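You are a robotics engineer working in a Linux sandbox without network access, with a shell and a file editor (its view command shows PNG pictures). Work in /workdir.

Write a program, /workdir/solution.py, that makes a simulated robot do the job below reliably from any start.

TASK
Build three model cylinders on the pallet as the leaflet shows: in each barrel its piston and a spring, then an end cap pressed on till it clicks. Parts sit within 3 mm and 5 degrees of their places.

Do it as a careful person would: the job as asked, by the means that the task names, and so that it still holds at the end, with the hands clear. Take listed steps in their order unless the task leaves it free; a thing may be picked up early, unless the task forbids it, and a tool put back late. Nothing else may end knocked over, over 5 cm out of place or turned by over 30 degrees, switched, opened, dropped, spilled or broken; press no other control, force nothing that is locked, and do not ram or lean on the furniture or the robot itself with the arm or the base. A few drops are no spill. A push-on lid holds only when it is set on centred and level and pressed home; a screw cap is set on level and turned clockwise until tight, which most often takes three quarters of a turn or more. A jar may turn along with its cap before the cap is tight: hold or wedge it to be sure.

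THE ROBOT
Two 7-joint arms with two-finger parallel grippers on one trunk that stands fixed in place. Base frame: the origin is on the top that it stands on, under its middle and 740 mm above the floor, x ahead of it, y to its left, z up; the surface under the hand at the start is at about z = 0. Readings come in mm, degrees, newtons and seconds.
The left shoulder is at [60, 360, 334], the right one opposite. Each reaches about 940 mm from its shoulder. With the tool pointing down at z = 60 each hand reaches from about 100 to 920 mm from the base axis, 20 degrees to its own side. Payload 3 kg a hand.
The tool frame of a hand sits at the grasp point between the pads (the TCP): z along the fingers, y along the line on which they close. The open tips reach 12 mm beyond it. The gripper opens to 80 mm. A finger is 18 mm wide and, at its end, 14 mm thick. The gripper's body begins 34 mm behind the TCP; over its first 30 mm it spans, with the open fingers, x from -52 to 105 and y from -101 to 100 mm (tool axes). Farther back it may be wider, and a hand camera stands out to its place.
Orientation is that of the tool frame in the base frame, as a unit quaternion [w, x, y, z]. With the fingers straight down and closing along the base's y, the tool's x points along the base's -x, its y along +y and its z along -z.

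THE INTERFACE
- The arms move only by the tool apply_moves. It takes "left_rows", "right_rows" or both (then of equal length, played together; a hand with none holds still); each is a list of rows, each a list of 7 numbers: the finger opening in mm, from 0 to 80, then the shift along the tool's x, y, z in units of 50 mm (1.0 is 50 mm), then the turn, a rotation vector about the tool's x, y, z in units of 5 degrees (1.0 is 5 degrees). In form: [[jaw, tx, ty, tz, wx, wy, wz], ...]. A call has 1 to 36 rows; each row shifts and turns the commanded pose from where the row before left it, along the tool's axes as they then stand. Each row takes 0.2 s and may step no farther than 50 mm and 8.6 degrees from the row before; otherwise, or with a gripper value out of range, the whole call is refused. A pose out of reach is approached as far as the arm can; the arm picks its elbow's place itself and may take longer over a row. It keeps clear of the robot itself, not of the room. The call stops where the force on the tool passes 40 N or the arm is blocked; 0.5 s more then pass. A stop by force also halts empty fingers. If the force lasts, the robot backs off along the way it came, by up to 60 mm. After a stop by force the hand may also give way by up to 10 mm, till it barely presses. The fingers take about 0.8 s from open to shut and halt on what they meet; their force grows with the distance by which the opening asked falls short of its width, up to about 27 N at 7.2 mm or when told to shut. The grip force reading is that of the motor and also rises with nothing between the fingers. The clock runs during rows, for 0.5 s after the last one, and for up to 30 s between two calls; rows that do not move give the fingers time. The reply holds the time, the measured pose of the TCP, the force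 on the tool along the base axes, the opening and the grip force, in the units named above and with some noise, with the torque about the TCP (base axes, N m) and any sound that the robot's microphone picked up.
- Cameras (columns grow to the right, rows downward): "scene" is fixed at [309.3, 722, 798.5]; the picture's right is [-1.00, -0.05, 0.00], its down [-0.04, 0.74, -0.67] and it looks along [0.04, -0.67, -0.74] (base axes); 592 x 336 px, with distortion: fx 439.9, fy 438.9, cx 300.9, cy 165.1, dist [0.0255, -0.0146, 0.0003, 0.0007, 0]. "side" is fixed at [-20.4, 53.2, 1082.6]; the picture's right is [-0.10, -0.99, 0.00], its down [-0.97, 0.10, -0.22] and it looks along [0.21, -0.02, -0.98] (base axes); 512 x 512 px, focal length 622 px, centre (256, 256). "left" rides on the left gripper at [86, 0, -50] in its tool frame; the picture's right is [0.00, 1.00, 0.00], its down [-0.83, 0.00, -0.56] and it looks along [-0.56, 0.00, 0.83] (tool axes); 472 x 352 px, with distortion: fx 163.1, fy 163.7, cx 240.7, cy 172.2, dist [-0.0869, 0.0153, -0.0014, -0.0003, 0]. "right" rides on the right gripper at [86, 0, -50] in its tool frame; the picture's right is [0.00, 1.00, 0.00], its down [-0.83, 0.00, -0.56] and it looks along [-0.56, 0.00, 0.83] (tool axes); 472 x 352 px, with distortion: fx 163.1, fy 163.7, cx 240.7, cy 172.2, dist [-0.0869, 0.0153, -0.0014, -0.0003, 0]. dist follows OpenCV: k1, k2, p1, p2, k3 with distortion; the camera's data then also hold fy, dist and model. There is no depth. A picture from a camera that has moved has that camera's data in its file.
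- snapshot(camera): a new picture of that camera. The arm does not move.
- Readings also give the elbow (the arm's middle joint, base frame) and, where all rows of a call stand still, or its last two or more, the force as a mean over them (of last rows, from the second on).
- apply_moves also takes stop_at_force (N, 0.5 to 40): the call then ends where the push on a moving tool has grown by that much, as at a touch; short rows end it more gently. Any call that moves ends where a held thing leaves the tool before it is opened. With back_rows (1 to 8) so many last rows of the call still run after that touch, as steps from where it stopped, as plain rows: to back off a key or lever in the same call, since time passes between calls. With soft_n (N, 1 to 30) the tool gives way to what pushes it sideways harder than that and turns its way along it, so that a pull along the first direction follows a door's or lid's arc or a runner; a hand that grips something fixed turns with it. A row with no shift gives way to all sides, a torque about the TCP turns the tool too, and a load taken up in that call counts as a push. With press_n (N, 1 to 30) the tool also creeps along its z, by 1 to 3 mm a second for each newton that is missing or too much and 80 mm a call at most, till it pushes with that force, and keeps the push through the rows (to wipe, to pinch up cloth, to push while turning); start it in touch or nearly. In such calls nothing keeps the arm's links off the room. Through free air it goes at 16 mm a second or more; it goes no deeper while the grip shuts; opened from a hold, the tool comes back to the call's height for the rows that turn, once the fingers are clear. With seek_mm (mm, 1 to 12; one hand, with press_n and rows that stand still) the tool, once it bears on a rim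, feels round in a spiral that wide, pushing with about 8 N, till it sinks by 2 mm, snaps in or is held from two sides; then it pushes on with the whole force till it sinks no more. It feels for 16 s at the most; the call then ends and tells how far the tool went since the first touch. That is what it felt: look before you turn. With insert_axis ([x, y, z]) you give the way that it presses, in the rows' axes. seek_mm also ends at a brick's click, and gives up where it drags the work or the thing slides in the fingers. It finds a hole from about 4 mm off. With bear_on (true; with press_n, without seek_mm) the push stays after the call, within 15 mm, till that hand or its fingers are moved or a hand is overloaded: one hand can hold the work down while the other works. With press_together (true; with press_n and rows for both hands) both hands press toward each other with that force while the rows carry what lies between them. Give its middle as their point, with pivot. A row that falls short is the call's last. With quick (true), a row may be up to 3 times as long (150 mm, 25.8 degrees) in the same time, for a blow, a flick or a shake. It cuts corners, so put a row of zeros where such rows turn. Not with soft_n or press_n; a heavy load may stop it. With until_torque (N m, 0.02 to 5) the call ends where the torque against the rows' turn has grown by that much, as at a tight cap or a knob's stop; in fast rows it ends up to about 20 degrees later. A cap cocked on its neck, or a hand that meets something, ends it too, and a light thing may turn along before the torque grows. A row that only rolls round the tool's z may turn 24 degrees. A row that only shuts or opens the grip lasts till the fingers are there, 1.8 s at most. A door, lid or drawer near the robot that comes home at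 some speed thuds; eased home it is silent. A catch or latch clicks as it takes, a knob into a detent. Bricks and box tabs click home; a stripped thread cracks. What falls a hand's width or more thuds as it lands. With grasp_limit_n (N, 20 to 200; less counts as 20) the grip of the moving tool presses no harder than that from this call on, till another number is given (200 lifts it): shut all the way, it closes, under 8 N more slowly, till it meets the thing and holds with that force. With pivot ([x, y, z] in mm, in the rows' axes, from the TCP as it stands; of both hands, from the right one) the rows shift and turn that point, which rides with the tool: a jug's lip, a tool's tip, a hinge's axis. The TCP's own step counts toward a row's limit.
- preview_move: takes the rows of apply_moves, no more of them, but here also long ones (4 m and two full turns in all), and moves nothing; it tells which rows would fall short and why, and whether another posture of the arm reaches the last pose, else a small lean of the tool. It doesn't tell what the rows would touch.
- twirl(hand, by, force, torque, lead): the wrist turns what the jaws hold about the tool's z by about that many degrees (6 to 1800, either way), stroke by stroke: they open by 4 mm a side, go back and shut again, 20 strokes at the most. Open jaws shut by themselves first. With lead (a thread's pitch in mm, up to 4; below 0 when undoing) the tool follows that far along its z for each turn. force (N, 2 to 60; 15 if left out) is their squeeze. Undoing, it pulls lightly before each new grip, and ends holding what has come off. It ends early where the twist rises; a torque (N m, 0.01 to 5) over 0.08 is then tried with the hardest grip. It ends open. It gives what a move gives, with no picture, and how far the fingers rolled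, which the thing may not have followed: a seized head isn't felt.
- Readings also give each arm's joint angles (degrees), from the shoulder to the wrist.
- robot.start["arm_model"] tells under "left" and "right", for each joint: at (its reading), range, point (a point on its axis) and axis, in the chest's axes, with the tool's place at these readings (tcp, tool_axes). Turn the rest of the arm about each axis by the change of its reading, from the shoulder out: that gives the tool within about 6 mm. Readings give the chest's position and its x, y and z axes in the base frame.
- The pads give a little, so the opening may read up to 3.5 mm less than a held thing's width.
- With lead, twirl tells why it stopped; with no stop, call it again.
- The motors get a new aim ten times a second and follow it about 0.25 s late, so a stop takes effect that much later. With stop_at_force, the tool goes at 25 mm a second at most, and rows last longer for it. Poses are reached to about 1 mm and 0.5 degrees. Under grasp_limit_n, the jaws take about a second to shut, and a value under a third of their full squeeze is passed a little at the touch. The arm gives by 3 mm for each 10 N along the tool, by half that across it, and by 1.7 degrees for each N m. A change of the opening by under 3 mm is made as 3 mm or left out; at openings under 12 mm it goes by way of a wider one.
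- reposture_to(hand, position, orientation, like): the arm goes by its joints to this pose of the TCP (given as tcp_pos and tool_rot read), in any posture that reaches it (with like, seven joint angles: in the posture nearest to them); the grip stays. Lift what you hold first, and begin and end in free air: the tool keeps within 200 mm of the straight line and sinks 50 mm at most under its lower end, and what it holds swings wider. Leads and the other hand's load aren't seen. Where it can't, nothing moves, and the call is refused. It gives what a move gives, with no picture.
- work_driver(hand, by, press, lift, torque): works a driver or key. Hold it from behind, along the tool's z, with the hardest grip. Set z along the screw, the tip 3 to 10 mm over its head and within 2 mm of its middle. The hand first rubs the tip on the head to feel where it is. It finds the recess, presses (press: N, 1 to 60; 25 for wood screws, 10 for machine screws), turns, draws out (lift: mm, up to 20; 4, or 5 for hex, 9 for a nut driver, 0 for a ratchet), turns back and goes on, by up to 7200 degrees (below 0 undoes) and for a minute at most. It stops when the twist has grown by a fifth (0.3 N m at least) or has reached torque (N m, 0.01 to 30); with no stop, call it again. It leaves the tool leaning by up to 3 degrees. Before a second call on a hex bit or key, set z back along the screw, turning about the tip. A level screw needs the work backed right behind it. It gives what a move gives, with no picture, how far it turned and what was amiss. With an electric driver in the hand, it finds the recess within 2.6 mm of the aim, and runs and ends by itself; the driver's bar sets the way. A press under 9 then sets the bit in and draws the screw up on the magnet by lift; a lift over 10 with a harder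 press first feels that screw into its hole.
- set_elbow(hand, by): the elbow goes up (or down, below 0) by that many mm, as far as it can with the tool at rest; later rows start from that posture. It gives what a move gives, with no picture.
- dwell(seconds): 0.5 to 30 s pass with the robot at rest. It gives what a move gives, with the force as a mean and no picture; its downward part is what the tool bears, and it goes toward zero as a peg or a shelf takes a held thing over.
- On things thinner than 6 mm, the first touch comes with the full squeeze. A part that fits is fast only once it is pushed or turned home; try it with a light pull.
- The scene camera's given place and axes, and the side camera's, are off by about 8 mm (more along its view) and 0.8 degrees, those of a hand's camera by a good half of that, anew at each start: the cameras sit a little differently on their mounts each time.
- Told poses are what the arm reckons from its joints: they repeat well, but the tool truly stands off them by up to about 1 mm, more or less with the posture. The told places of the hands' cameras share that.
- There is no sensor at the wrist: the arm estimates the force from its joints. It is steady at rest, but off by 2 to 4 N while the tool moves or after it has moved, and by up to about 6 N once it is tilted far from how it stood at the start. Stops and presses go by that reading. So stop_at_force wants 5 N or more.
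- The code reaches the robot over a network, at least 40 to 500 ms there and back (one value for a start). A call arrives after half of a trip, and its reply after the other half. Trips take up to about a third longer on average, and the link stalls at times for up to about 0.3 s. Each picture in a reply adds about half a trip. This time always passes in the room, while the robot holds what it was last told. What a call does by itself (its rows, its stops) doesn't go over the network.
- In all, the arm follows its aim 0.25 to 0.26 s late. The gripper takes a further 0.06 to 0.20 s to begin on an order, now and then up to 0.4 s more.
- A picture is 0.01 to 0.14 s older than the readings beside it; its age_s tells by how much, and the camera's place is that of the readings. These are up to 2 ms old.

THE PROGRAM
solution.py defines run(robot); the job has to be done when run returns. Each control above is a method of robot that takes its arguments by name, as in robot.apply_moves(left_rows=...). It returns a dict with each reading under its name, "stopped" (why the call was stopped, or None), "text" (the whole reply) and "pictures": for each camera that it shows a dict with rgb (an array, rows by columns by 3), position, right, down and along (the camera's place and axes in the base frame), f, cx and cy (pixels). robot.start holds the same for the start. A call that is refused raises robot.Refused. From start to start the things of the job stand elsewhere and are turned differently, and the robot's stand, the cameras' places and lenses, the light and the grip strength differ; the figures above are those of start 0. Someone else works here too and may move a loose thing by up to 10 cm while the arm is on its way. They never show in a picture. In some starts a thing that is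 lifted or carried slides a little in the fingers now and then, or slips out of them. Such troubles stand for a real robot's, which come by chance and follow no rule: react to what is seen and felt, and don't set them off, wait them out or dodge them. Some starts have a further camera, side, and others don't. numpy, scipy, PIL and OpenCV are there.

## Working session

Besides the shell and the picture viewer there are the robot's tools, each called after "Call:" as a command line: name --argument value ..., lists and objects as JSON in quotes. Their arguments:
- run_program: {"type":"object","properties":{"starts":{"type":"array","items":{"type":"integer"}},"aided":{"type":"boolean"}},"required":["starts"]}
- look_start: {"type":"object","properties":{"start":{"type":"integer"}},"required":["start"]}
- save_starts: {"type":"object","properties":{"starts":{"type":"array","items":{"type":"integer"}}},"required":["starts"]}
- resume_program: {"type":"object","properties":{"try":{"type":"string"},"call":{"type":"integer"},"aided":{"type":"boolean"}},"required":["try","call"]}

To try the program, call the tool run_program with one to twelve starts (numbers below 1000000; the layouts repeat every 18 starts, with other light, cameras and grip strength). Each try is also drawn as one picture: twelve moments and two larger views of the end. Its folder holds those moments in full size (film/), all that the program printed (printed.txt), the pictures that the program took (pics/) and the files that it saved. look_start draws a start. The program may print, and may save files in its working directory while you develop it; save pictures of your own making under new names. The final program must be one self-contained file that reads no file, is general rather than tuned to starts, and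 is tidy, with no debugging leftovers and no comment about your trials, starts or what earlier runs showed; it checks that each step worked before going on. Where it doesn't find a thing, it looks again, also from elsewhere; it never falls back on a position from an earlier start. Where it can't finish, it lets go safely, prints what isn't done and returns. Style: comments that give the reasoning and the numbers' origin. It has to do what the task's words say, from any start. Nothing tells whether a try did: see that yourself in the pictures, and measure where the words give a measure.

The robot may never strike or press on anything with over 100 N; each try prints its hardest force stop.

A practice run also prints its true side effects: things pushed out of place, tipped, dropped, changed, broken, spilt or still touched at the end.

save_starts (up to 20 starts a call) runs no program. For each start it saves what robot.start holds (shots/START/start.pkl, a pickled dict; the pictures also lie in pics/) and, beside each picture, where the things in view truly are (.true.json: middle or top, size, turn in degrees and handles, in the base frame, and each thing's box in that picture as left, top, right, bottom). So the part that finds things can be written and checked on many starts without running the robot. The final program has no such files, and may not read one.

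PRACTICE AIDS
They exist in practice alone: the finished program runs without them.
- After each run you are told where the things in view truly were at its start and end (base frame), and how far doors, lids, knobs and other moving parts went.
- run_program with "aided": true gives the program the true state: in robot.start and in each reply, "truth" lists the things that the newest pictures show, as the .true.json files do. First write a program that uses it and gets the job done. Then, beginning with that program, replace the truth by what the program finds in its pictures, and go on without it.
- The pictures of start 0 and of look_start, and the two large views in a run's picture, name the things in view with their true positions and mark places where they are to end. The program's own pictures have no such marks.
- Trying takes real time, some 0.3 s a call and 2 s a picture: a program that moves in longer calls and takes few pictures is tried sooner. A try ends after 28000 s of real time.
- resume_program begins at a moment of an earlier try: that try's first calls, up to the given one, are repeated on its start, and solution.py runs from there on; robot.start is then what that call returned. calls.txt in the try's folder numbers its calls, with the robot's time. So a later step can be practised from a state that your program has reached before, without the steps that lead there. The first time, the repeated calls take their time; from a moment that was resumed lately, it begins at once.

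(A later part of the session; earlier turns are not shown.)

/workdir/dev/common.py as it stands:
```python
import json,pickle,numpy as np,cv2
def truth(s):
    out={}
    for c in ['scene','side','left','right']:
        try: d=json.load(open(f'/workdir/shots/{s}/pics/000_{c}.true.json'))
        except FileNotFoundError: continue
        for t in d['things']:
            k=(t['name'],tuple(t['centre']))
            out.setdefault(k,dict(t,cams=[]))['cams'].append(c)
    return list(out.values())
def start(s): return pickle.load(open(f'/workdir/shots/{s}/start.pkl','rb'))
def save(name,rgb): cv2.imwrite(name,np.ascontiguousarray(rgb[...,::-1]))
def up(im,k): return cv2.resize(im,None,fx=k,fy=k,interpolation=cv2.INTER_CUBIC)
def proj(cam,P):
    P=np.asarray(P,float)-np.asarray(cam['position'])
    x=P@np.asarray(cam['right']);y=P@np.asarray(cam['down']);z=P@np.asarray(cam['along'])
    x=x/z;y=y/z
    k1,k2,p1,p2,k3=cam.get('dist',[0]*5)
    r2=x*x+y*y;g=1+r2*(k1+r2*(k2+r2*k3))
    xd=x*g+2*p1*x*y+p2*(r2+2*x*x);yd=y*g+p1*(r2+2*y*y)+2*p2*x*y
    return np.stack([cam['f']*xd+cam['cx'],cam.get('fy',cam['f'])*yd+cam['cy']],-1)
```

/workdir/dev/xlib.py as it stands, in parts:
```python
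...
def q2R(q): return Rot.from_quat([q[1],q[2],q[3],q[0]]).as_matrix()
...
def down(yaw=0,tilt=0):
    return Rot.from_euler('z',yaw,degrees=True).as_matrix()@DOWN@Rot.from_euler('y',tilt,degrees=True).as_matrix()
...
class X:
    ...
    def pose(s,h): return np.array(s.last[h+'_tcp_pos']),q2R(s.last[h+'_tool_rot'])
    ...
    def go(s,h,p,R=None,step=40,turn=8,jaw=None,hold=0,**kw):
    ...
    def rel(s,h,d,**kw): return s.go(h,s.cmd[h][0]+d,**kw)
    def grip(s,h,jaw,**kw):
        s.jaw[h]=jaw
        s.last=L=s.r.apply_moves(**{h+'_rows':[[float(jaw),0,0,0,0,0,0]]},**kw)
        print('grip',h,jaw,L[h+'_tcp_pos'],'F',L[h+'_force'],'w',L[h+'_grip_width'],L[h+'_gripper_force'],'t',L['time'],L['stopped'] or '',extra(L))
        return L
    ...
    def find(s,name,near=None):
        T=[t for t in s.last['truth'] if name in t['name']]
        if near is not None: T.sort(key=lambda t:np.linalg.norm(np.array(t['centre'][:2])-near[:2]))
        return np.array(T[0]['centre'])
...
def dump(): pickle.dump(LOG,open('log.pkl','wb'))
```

View /workdir/view/a.png

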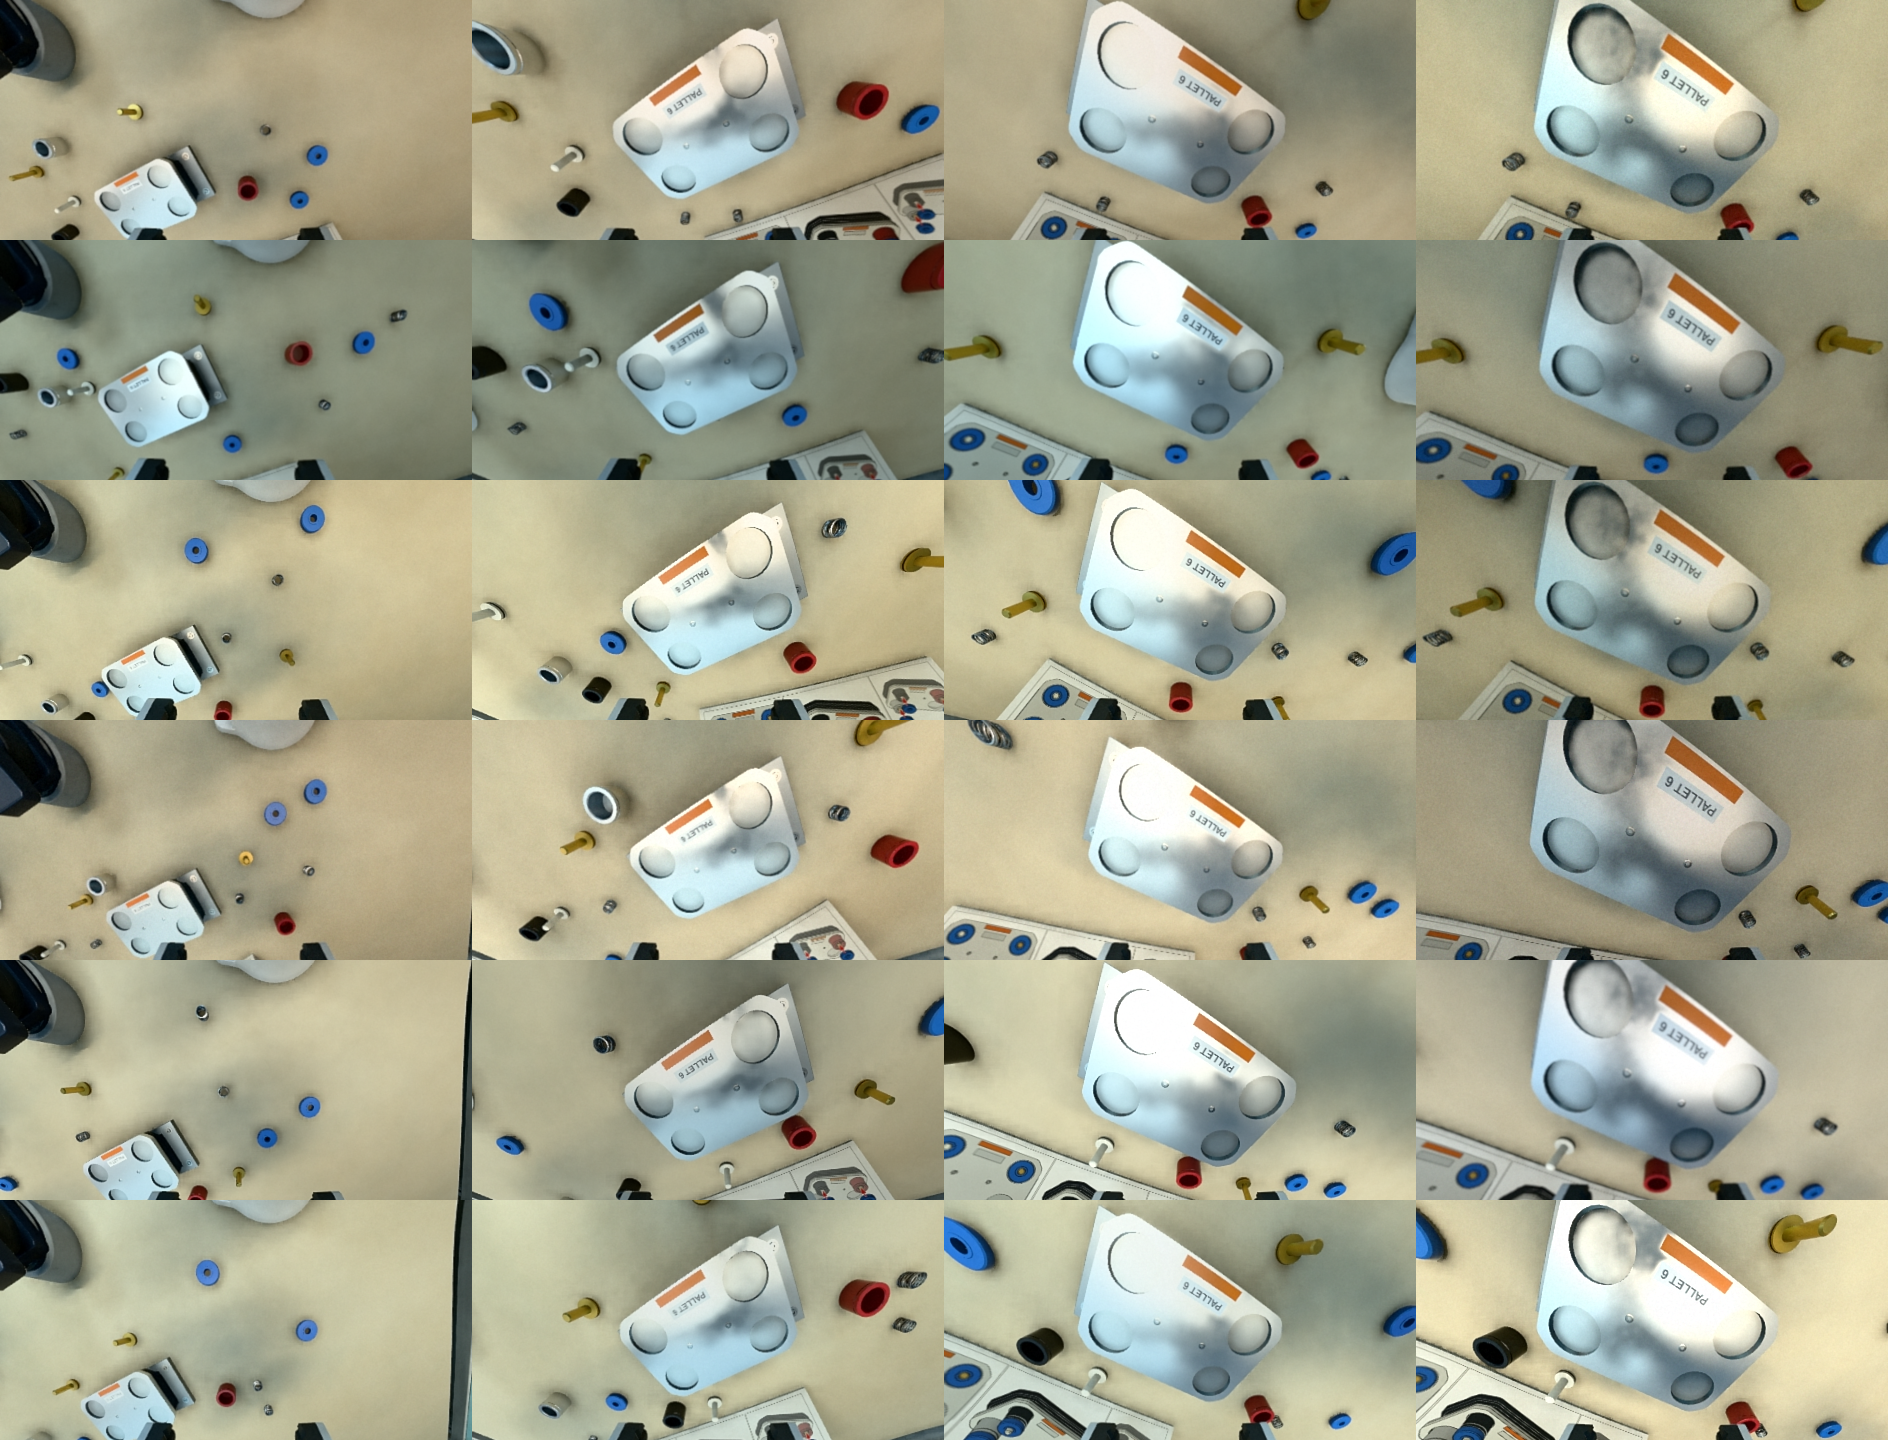

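```bash
cd /workdir/dev; python3 -c "
from common import *
from xlib import *
np.set_printoptions(suppress=True,linewidth=200)
for s in [0,1,13]:
    L=pickle.load(open(f'../runs/005_start{s}/log.pkl','rb'))
    for h in('left','right'):
        M=[];W=[]
        for tag,c,snap,last in L:
            if c!=h: continue
            P=snap['pictures'][c];R=q2R(last[h+'_tool_rot']);p=np.array(last[h+'_tcp_pos'])
            M.append(R.T@(P['position']-p));C=np.array([P['right'],P['down'],P['along']]).T
            W.append(np.r_[(R.T@C)[:,2],(R.T@C)[:,0]])
        M=np.array(M);print(s,h,M.mean(0).round(2),M.std(0).round(2),np.mean(W,0).round(4),np.std(W,0).round(4),P['f'],P['fy'],P['cx'],P['cy'],P['dist'])
        if s==0:print(M.round(1).T)
L=pickle.load(open(f'../runs/005_start2/log.pkl','rb'))
ims=[]
for i in (6,7,25,20):
    cam=L[i][2]['pictures'][L[i][1]]
    u,v=np.meshgrid(np.arange(-95,95,.2),np.arange(-65,65,.2))
    uv=proj(cam,np.stack([290-v,30-u,u*0+53.3],-1)).astype(np.float32)
    ims.append(cv2.remap(cam['rgb'],uv[...,0],uv[...,1],cv2.INTER_CUBIC))
save('../view/a.png',np.vstack([np.hstack(ims[:2]),np.hstack(ims[2:])]))
"
```

```text
0 left [ 85.84   0.47 -50.25] [0.45 0.32 0.32] [-0.5626 -0.0005  0.8268 -0.0001  1.      0.0006] [0.0008 0.0014 0.0005 0.0013 0.     0.0013] 163.1 163.7 240.7 172.2 [-0.0869  0.0153 -0.0014 -0.0003  0.    ]
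[[ 85.7  84.7  86.1  85.8  85.8  85.2  86.2  85.9  86.5  85.8  86.3  86.   86. ]
 [  0.2   0.    0.7   0.8   0.5   1.2   0.3   0.3   0.2   0.3   0.6   0.7   0.3]
 [-49.9 -50.4 -50.  -50.2 -50.3 -51.2 -50.  -50.4 -50.4 -50.3 -50.1 -49.9 -50.1]]
0 right [ 86.56  -0.51 -51.21] [0.22 0.32 0.19] [-0.5618  0.0003  0.8273  0.0004  1.     -0.0001] [0.0006 0.0008 0.0004 0.0011 0.     0.0011] 163.1 163.7 240.7 172.2 [-0.0869  0.0153 -0.0014 -0.0003  0.    ]
[[ 86.7  86.2  86.5  86.7  86.5  86.3  86.8  87.   86.3  86.8  86.6  86.6  86.4]
 [ -0.4  -0.6  -0.9  -0.9  -0.3  -0.9  -0.3  -0.5  -0.8   0.2  -0.5   0.1  -0.7]
 [-51.  -51.3 -51.3 -51.4 -51.1 -50.9 -51.3 -51.  -51.5 -51.1 -51.1 -51.3 -51.4]]
1 left [ 86.24   0.21 -50.14] [0.22 0.26 0.17] [-0.5625 -0.0018  0.8268 -0.001   1.      0.0015] [0.0011 0.0011 0.0007 0.0012 0.     0.0011] 163.1 163.7 240.7 172.2 [-0.0869  0.0153 -0.0014 -0.0003  0.    ]
1 right [ 86.12  -0.38 -51.2 ] [0.27 0.13 0.18] [-0.5615 -0.0012  0.8275 -0.0011  1.      0.0007] [0.0008 0.0011 0.0005 0.0008 0.     0.0013] 163.1 163.7 240.7 172.2 [-0.0869  0.0153 -0.0014 -0.0003  0.    ]
13 left [ 85.89   0.15 -50.26] [0.24 0.32 0.22] [-0.5619 -0.001   0.8272 -0.0008  1.      0.0007] [0.0011 0.001  0.0007 0.0007 0.     0.0009] 163.1 163.7 240.7 172.2 [-0.0869  0.0153 -0.0014 -0.0003  0.    ]
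13 right [ 86.57  -0.21 -51.01] [0.17 0.24 0.2 ] [-0.5619 -0.      0.8272 -0.0001  1.     -0.0001] [0.0006 0.0006 0.0004 0.0006 0.     0.0009] 163.1 163.7 240.7 172.2 [-0.0869  0.0153 -0.0014 -0.0003  0.    ]
```

View /workdir/view/a.png

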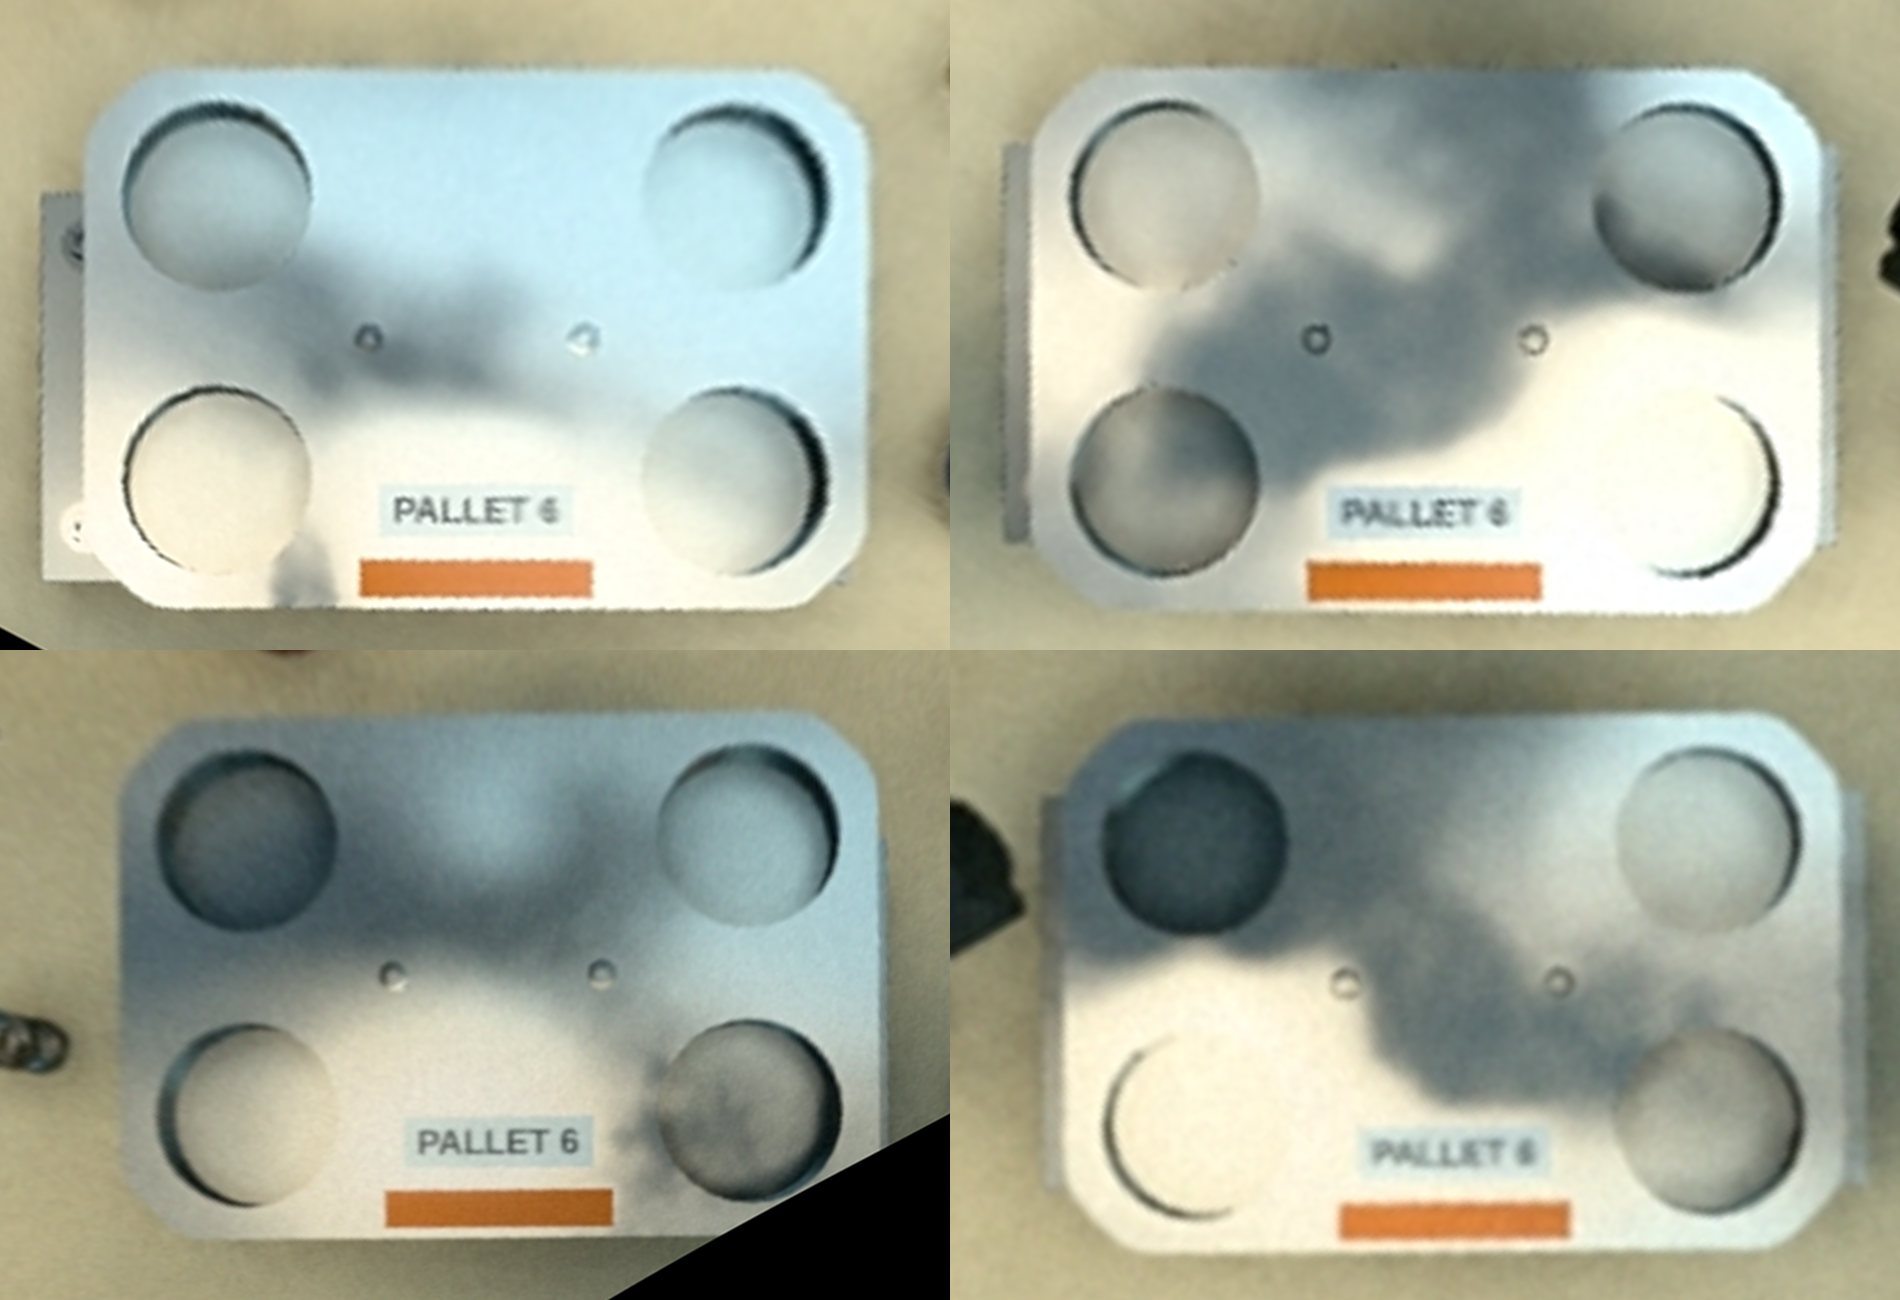

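```bash
cd /workdir/dev; cat > v0.py <<'E'
import numpy as np, cv2, pickle
from scipy.spatial.transform import Rotation
from scipy.optimize import least_squares
from common import *
from xlib import q2R
np.set_printoptions(suppress=True,linewidth=200,precision=2)
def rv(w): return Rotation.from_rotvec(w).as_matrix()
class View:
    def __init__(s,pic,last=None,h=None):
        s.rgb=pic['rgb'];s.pic=pic
        s.img=cv2.GaussianBlur(np.sqrt(s.rgb.astype(np.float32)+8)*16,(0,0),.6)
        s.img=cv2.GaussianBlur(s.rgb.astype(np.float32),(0,0),.6)
        U,_,V=np.linalg.svd(np.array([pic['right'],pic['down'],pic['along']]).T)
        s.R0=U@V;s.C0=np.array(pic['position'],float);s.set(np.zeros(6));s.last=last;s.h=h
    def set(s,c): s.C=s.C0+s.R0@c[:3];s.R=s.R0@rv(np.radians(c[3:6]))
    def project(s,P):
        return proj(dict(s.pic,position=s.C,right=s.R[:,0],down=s.R[:,1],along=s.R[:,2]),P)
    def edges(s,P,T,reach,maxrow=225):
        uv=s.project(P);t=s.project(P+.2*T)-uv;t/=np.linalg.norm(t,axis=1)[:,None];n=np.c_[t[:,1],-t[:,0]]
        st=np.arange(-reach-1.5,reach+1.51,.5)
        prof=0
        for a in(-1,0,1):
            g=(uv[:,None]+a*t[:,None]+st[None,:,None]*n[:,None]).astype(np.float32)
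            prof=prof+cv2.remap(s.img,g[...,0],g[...,1],cv2.INTER_CUBIC,borderMode=cv2.BORDER_REPLICATE)/3
        d=np.linalg.norm(prof[:,2:]-prof[:,:-2],axis=2);st=st[1:-1]
        pk=(d[:,1:-1]>=d[:,:-2])&(d[:,1:-1]>d[:,2:])
        sc=np.where(pk,d[:,1:-1]**.5,0)*np.exp(-.5*(st[1:-1]/reach)**2*2)
        k=sc.argmax(1)+1;i=np.arange(len(P))
        a,b,c=d[i,k-1],d[i,k],d[i,k+1]
        off=st[k]+.25*(a-c)/np.minimum(a-2*b+c,-1e-6)
        ok=(sc.max(1)>0)&(uv[:,0]>4)&(uv[:,0]<s.rgb.shape[1]-5)&(uv[:,1]>4)&(uv[:,1]<maxrow)
        return uv+off[:,None]*n,n,np.where(ok,np.clip((b-4)/16,0,1),0)
def seg(a,b,n):
    a=np.array(a,float);b=np.array(b,float);t=np.linspace(0,1,n)[:,None];return a+(b-a)*t,np.tile((b-a)/np.linalg.norm(b-a),(n,1))
def pallet(d):
    W,D,px,py,r,sw,s0,s1=d
    S=[seg((D,-62),(D,62),30),seg((-D,-62),(-D,62),30),seg((-38,W),(38,W),20),seg((-38,-W),(38,-W),20),
       seg((s0,-21),(s0,21),14),seg((s1,-21),(s1,21),14),seg((-50.5,sw),(-47.5,sw),3),seg((-50.5,-sw),(-47.5,-sw),3)]
    a=np.linspace(0,2*np.pi,36,endpoint=False)
    for i in(-1,1):
        for j in(-1,1): S.append((np.c_[i*px+r*np.cos(a),j*py+r*np.sin(a)],np.c_[-np.sin(a),np.cos(a)]))
    P=np.vstack([s[0] for s in S]);T=np.vstack([s[1] for s in S])
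    return np.c_[P,0*P[:,0]],np.c_[T,0*P[:,0]]
D0=np.array([80,55,29,53,19,24,-53,-45.])
def load(s,run='005'):
    L=pickle.load(open(f'/workdir/runs/{run}_start{s}/log.pkl','rb'))
    return [(tag,c,View(sn['pictures'][c],last,c),sn['truth']) for tag,c,sn,last in L]
def place(P,q): return P@rv([0,0,np.radians(q[3])]).T+q[:3]
def calib(views,q,dims=D0,free=False,fixz=False):
    x=np.r_[np.zeros(6),q,dims]
    for reach in(9,6,4,2.5,2,2):
        P,T=pallet(x[10:]);obs=[]
        for v in views:
            v.set(x[:6]);obs.append(v.edges(place(P,x[6:10]),place(T,np.r_[0,0,0,x[9]]),reach))
        def res(y,raw=False):
            P=place(pallet(y[10:])[0],y[6:10]);out=[]
            for v,(e,n,w) in zip(views,obs):
                v.set(y[:6]);r=((v.project(P)-e)*n).sum(1);out.append(r[w>.5] if raw else r*w)
            if raw: return out
            return np.concatenate(out+[y[:3]/20,y[3:6]/2,(y[10:]-dims)*(.01 if free and reach<3 else 100),[(y[8]-q[2])*(30 if fixz else .3)]])
        x=least_squares(res,x,loss='cauchy',f_scale=reach/5,max_nfev=8).x
    return x,res(x,True)
if __name__=='__main__':
    for s in [0,1,2,7,13,16]:
        A=load(s);c=[t for l in A for t in l[3] if 'pallet' in t['name']][0]['centre']
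        for h in('left','right'):
            V=[v for tag,cc,v,_ in A if tag=='calib' and cc==h]
            x,r=calib(V,np.r_[c[:2],53.3,0],free=True,fixz=True)
            print(s,h,x[:6],x[6:10]-np.r_[c[:2],0,0],x[10:],np.array([np.median(np.abs(a)) for a in r]))
E
time python3 v0.py
```

```text
0 left [ 5.48 -1.11  5.19 -0.3   0.38  0.39] [ 0.12  0.13 52.49  0.09] [ 80.24  55.23  28.99  53.02  19.36  23.89 -52.92 -45.2 ] [0.14 0.13 0.12 0.09 0.16 0.13 0.12]
0 right [ 0.29 -3.04 -1.16  0.08  0.23 -0.06] [-0.42 -0.65 53.3  -0.02] [ 80.37  55.28  29.03  53.08  19.37  23.95 -52.99 -45.29] [0.11 0.12 0.1  0.1  0.11 0.13 0.11]
1 left [ 4.51  3.89  0.97  0.31  0.59 -0.45] [-0.39 -0.1  52.85 -0.39] [ 79.95  55.01  28.86  52.81  19.27  23.79 -52.7  -45.05] [0.12 0.12 0.14 0.09 0.13 0.1  0.1 ]
1 right [-2.87 -1.58 -1.12 -0.1  -0.06 -0.37] [ 0.27 -0.48 53.56  0.02] [ 80.31  55.33  29.05  53.07  19.36  23.89 -52.98 -45.32] [0.13 0.15 0.11 0.17 0.14 0.13 0.09]
2 left [ 2.15  2.54 -1.75 -0.08 -0.05 -0.25] [ 0.39  0.23 52.92  0.1 ] [ 79.95  55.    28.89  52.84  19.31  23.86 -52.76 -44.98] [0.12 0.1  0.12 0.09 0.14 0.11 0.11]
2 right [ 3.11  3.08 -5.54 -0.31  0.02  0.34] [ 0.15 -0.69 53.96  0.18] [ 80.01  55.12  28.94  52.85  19.32  23.81 -52.8  -45.15] [0.09 0.14 0.12 0.1  0.16 0.12 0.09]
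7 left [ -2.44  -1.96 -11.     0.     0.25  -0.01] [ 0.11 -0.48 53.29 -0.04] [ 80.1   55.15  28.94  52.92  19.33  23.83 -55.19 -45.09] [0.16 0.27 0.13 0.08 0.16 0.11 0.13]
7 right [-1.89 -0.52  6.81 -0.2   0.08  0.08] [-0.29  0.51 53.3   0.16] [ 80.15  55.1   28.98  52.96  19.36  23.95 -52.95 -45.07] [0.2  0.13 0.1  0.21 0.14 0.09 0.09]
13 left [-2.02 -3.87  2.9  -0.37 -0.42  0.06] [ 0.17 -0.09 53.3  -0.  ] [ 80.01  55.03  28.93  52.91  19.32  23.91 -52.82 -45.02] [0.13 0.1  0.11 0.08 0.13 0.08 0.1 ]
13 right [0.83 0.75 0.15 0.04 0.53 0.33] [-0.15 -0.13 53.3   0.01] [ 80.31  55.32  29.    52.97  19.35  23.8  -52.85 -45.36] [0.17 0.14 0.13 0.15 0.19 0.14 0.12]
16 left [ 3.31 -1.47 -3.18 -0.55  0.43 -0.35] [ 0.19  0.53 52.14  0.29] [ 80.27  55.25  29.03  53.06  19.38  23.93 -52.98 -45.18] [0.17 0.14 0.12 0.14 0.13 0.1  0.12]
16 right [ 1.48 -1.27 -3.79 -0.09 -0.38 -0.05] [ 0.19 -0.08 53.88 -0.12] [ 80.45  55.32  29.08  53.13  19.42  24.02 -53.08 -45.26] [0.09 0.1  0.1  0.12 0.13 0.13 0.12]
real	0m11.541s
user	0m21.532s
sys	0m0.224s
```

```bash
cd /workdir/dev; cat > prof.py <<'E'
from v0 import *
cal={'left':np.array([5.48,-1.11,5.19,-.3,.38,.39]),'right':np.array([.29,-3.04,-1.16,.08,.23,-.06])}
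A=load(0,'004');out=[]
def grid(im,k,x0,y0):
    im=(255*(im/255.)**.6).astype(np.uint8)
    for t in range(-60,60,5):
        c=(255,0,0) if t%10==0 else (255,160,0)
        for u in range(-60,60,5): cv2.circle(im,(int(round((t-x0)*k)),int(round((y0-u)*k))),1,c if u%10==0 else (255,160,0),-1)
    return im
k=11
for j,z in enumerate([36.9,43.9,20,19]):
    col=[]
    for i in(4,3):
        v=A[2+5*j+i][2];v.set(cal['left']);L=v.last
        R=q2R(L['right_tool_rot']);p=np.array(L['right_tcp_pos']);ax=-R[:,2];base=p-ax*z
        side=np.cross(ax,v.C-base);side/=np.linalg.norm(side)
        u,w=np.meshgrid(np.arange(-21,21,1/k),np.arange(47,-8,-1/k))
        uv=v.project(base+u[...,None]*side+w[...,None]*ax).astype(np.float32)
        print(j,i,'camera height over base',((v.C-base)@ax).round(1),'dist',np.linalg.norm(np.cross(ax,v.C-base)).round(1))
        col.append(grid(cv2.remap(v.rgb,uv[...,0],uv[...,1],cv2.INTER_CUBIC),k,-21,47))
    out.append(np.vstack(col))
save('../view/a.png',np.hstack(out))
E
python3 prof.py
```

```text
0 4 camera height over base 24.2 dist 125.5
0 3 camera height over base -26.0 dist 115.8
1 4 camera height over base 28.5 dist 124.0
1 3 camera height over base -20.9 dist 114.9
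2 4 camera height over base 4.9 dist 124.3
2 3 camera height over base -45.3 dist 115.0
3 4 camera height over base 5.4 dist 124.7
3 3 camera height over base -44.5 dist 114.5
```

View /workdir/view/a.png

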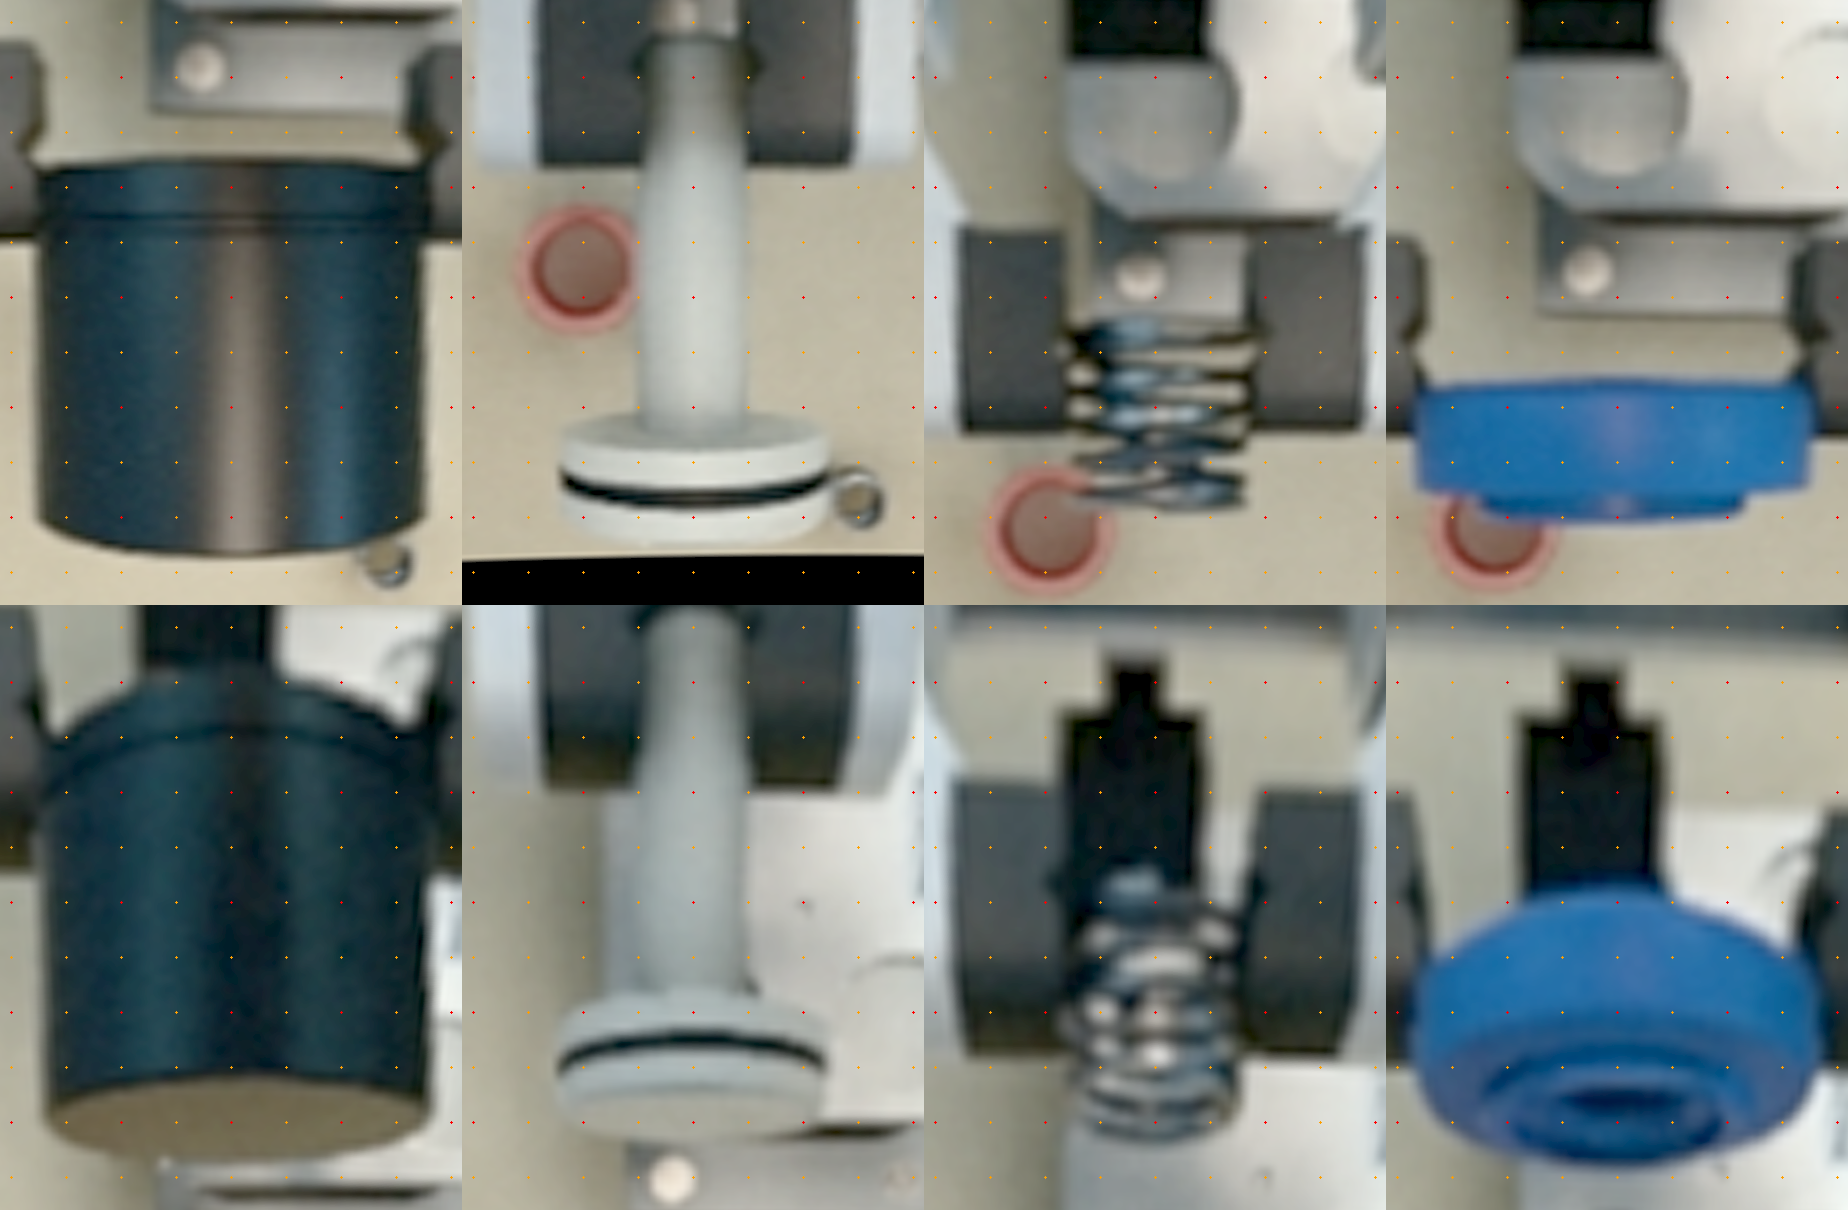

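```bash
cd /workdir; cat >> dev/xlib.py <<'E'
import sys
_print=print
_f=None
def print(*a):
    global _f
    if _f is None: _f=open('log.txt','w')
    _print(*a,file=_f,flush=True)
def extra(L): return [l for l in L['text'].split('\n') if not l.startswith(('left_','right_','time','chest','right joints','left joints','stop'))] or ''
def fine(x,h,p,n=3):
    p=np.array(p,float)
    for i in range(n):
        x.go(h,x.cmd[h][0] if i else p,hold=2) if i==0 else None
        e=p-x.pose(h)[0]
        if np.abs(e[:2]).max()<.2: break
        x.rel(h,[e[0],e[1],0],hold=2)
    print('  fine err',(x.pose(h)[0]-p).round(2))
def tell(x,name,near):
    t=min([t for t in x.last['truth'] if name in t['name']],key=lambda t:np.linalg.norm(np.array(t['centre'][:2])-near[:2]));print('   TRUTH',t['name'],t['centre'],t['tilt'],t['foot_top_z'])
E
cat dev/xlib.py > solution.py; cat >> solution.py <<'E'
def run(robot):
    x=X(robot)
    h='right'
    x.go('left',[380,430,340],down())
    x.go(h,[330,-180,330],down())
    S=np.array([261.,-23.])
    for name,near,z,zc,jaw in [('black',None,32,49.3,56),('nylon',None,44,53,30),('spring',np.array([415,-90]),20,75,34),('cap',np.array([411,-269]),15,79,56)]:
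        print('=====',name)
        c=x.find(name,near); x.go(h,[c[0],c[1],140],down(),jaw=jaw); x.go(h,[c[0]+(86 if c[0]<400 else 0),c[1],70],hold=2);x.snap(h,'nadir');c=x.find(name,c)
        x.go(h,[c[0],c[1],70]);fine(x,h,[c[0],c[1],z]); x.snap(h,'open');x.grip(h,0); x.snap(h,'held'); zz=x.pose(h)[0][2];x.go(h,[c[0],c[1],zz+115]); x.snap(h,'held')
        x.go(h,[S[0]+86,S[1],zz+115],hold=2);x.snap(h,'target nadir')
        x.go(h,[S[0],S[1],zz+115],hold=2);x.snap(h,'target')
        top={'black':53.3,'nylon':82,'spring':98,'cap':98}[name]
        for off in ([3,0],[0,3],[2,0],[0,2],[-1.5,0],[0,-1.5],[1,0],[0,0]):
            print('-- off',off)
            x.go(h,[S[0]+off[0],S[1]+off[1],zz+top+4]);fine(x,h,[S[0]+off[0],S[1]+off[1],zz+top+4])
            if off==[0,0]: x.snap(h,'hover')
            p=x.cmd[h][0].copy();p[2]=zz+zc-3
            x.go(h,p,step=2,stop_at_force=6);print('   foot at',round(x.pose(h)[0][2]-zz,1));tell(x,name,S)
            if name!='black':tell(x,'black',S)
            if off!=[0,0]: p[2]=zz+top+4;x.go(h,p)
        x.snap(h,'in')
        if name=='cap':
            for k in range(5): x.rel(h,[0,0,-1.5],hold=2);tell(x,name,S)
        x.grip(h,x.last[h+'_grip_width']+10);x.snap(h,'released');x.rel(h,[0,0,50]);x.snap(h,'after');tell(x,name,S)
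    dump()
E
```

```text
(no output)
```

Call:
run_program --starts '[0]' --aided true

```text
start 0: the program ran to its end; ended at 409 s after 293 calls; force stops 0; side effects: none; picture: runs/006_start0/film.png
truly, at the start (base frame, mm): red cylinder barrel middle [352.0, 194.0, 16.0], turned -28.0 degrees; brass rod piston middle [152.0, 79.0, 22.0], turned -88.0 degrees; return spring middle [456.0, -8.0, 9.0], turned -105.0 degrees; black cylinder barrel middle [287.0, -225.0, 16.0], turned 101.0 degrees; nylon rod piston middle [233.0, -152.0, 22.0], turned 80.0 degrees; return spring middle [273.0, 263.0, 9.0], turned 6.0 degrees; silver cylinder barrel middle [130.0, -97.0, 16.0], turned 4.0 degrees; brass rod piston middle [147.0, -180.0, 22.0], turned 136.0 degrees; return spring middle [415.0, -90.0, 9.0], turned -43.0 degrees; cylinder end cap middle [423.0, 274.0, 6.0], turned -162.0 degrees; cylinder end cap middle [352.0, 331.0, 6.0], turned 85.0 degrees; cylinder end cap middle [411.0, -269.0, 6.0], turned -165.0 degrees; leaflet middle [593.0, 108.0, 133.0], turned -93.0 degrees
truly, at the end (base frame, mm): red cylinder barrel middle [352.0, 194.0, 16.0], turned -28.0 degrees; brass rod piston middle [152.0, 79.0, 22.0], turned -88.0 degrees; return spring middle [456.0, -8.0, 9.0], turned -105.0 degrees; black cylinder barrel middle [262.0, -22.0, 63.0], turned 98.0 degrees; nylon rod piston middle [261.0, -22.0, 73.0], turned 73.0 degrees; return spring middle [273.0, 263.0, 9.0], turned 6.0 degrees; silver cylinder barrel middle [130.0, -97.0, 16.0], turned 4.0 degrees; brass rod piston middle [147.0, -180.0, 22.0], turned 136.0 degrees; return spring middle [260.0, -22.0, 68.0], turned -40.0 degrees; cylinder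 end cap middle [423.0, 274.0, 6.0], turned -162.0 degrees; cylinder end cap middle [352.0, 331.0, 6.0], turned 85.0 degrees; cylinder end cap middle [262.0, -22.0, 83.0], turned -165.0 degrees; build pallet middle [290.0, 30.0, 30.0], turned -90.0 degrees; leaflet middle [593.0, 108.0, 133.0], turned -93.0 degrees
```

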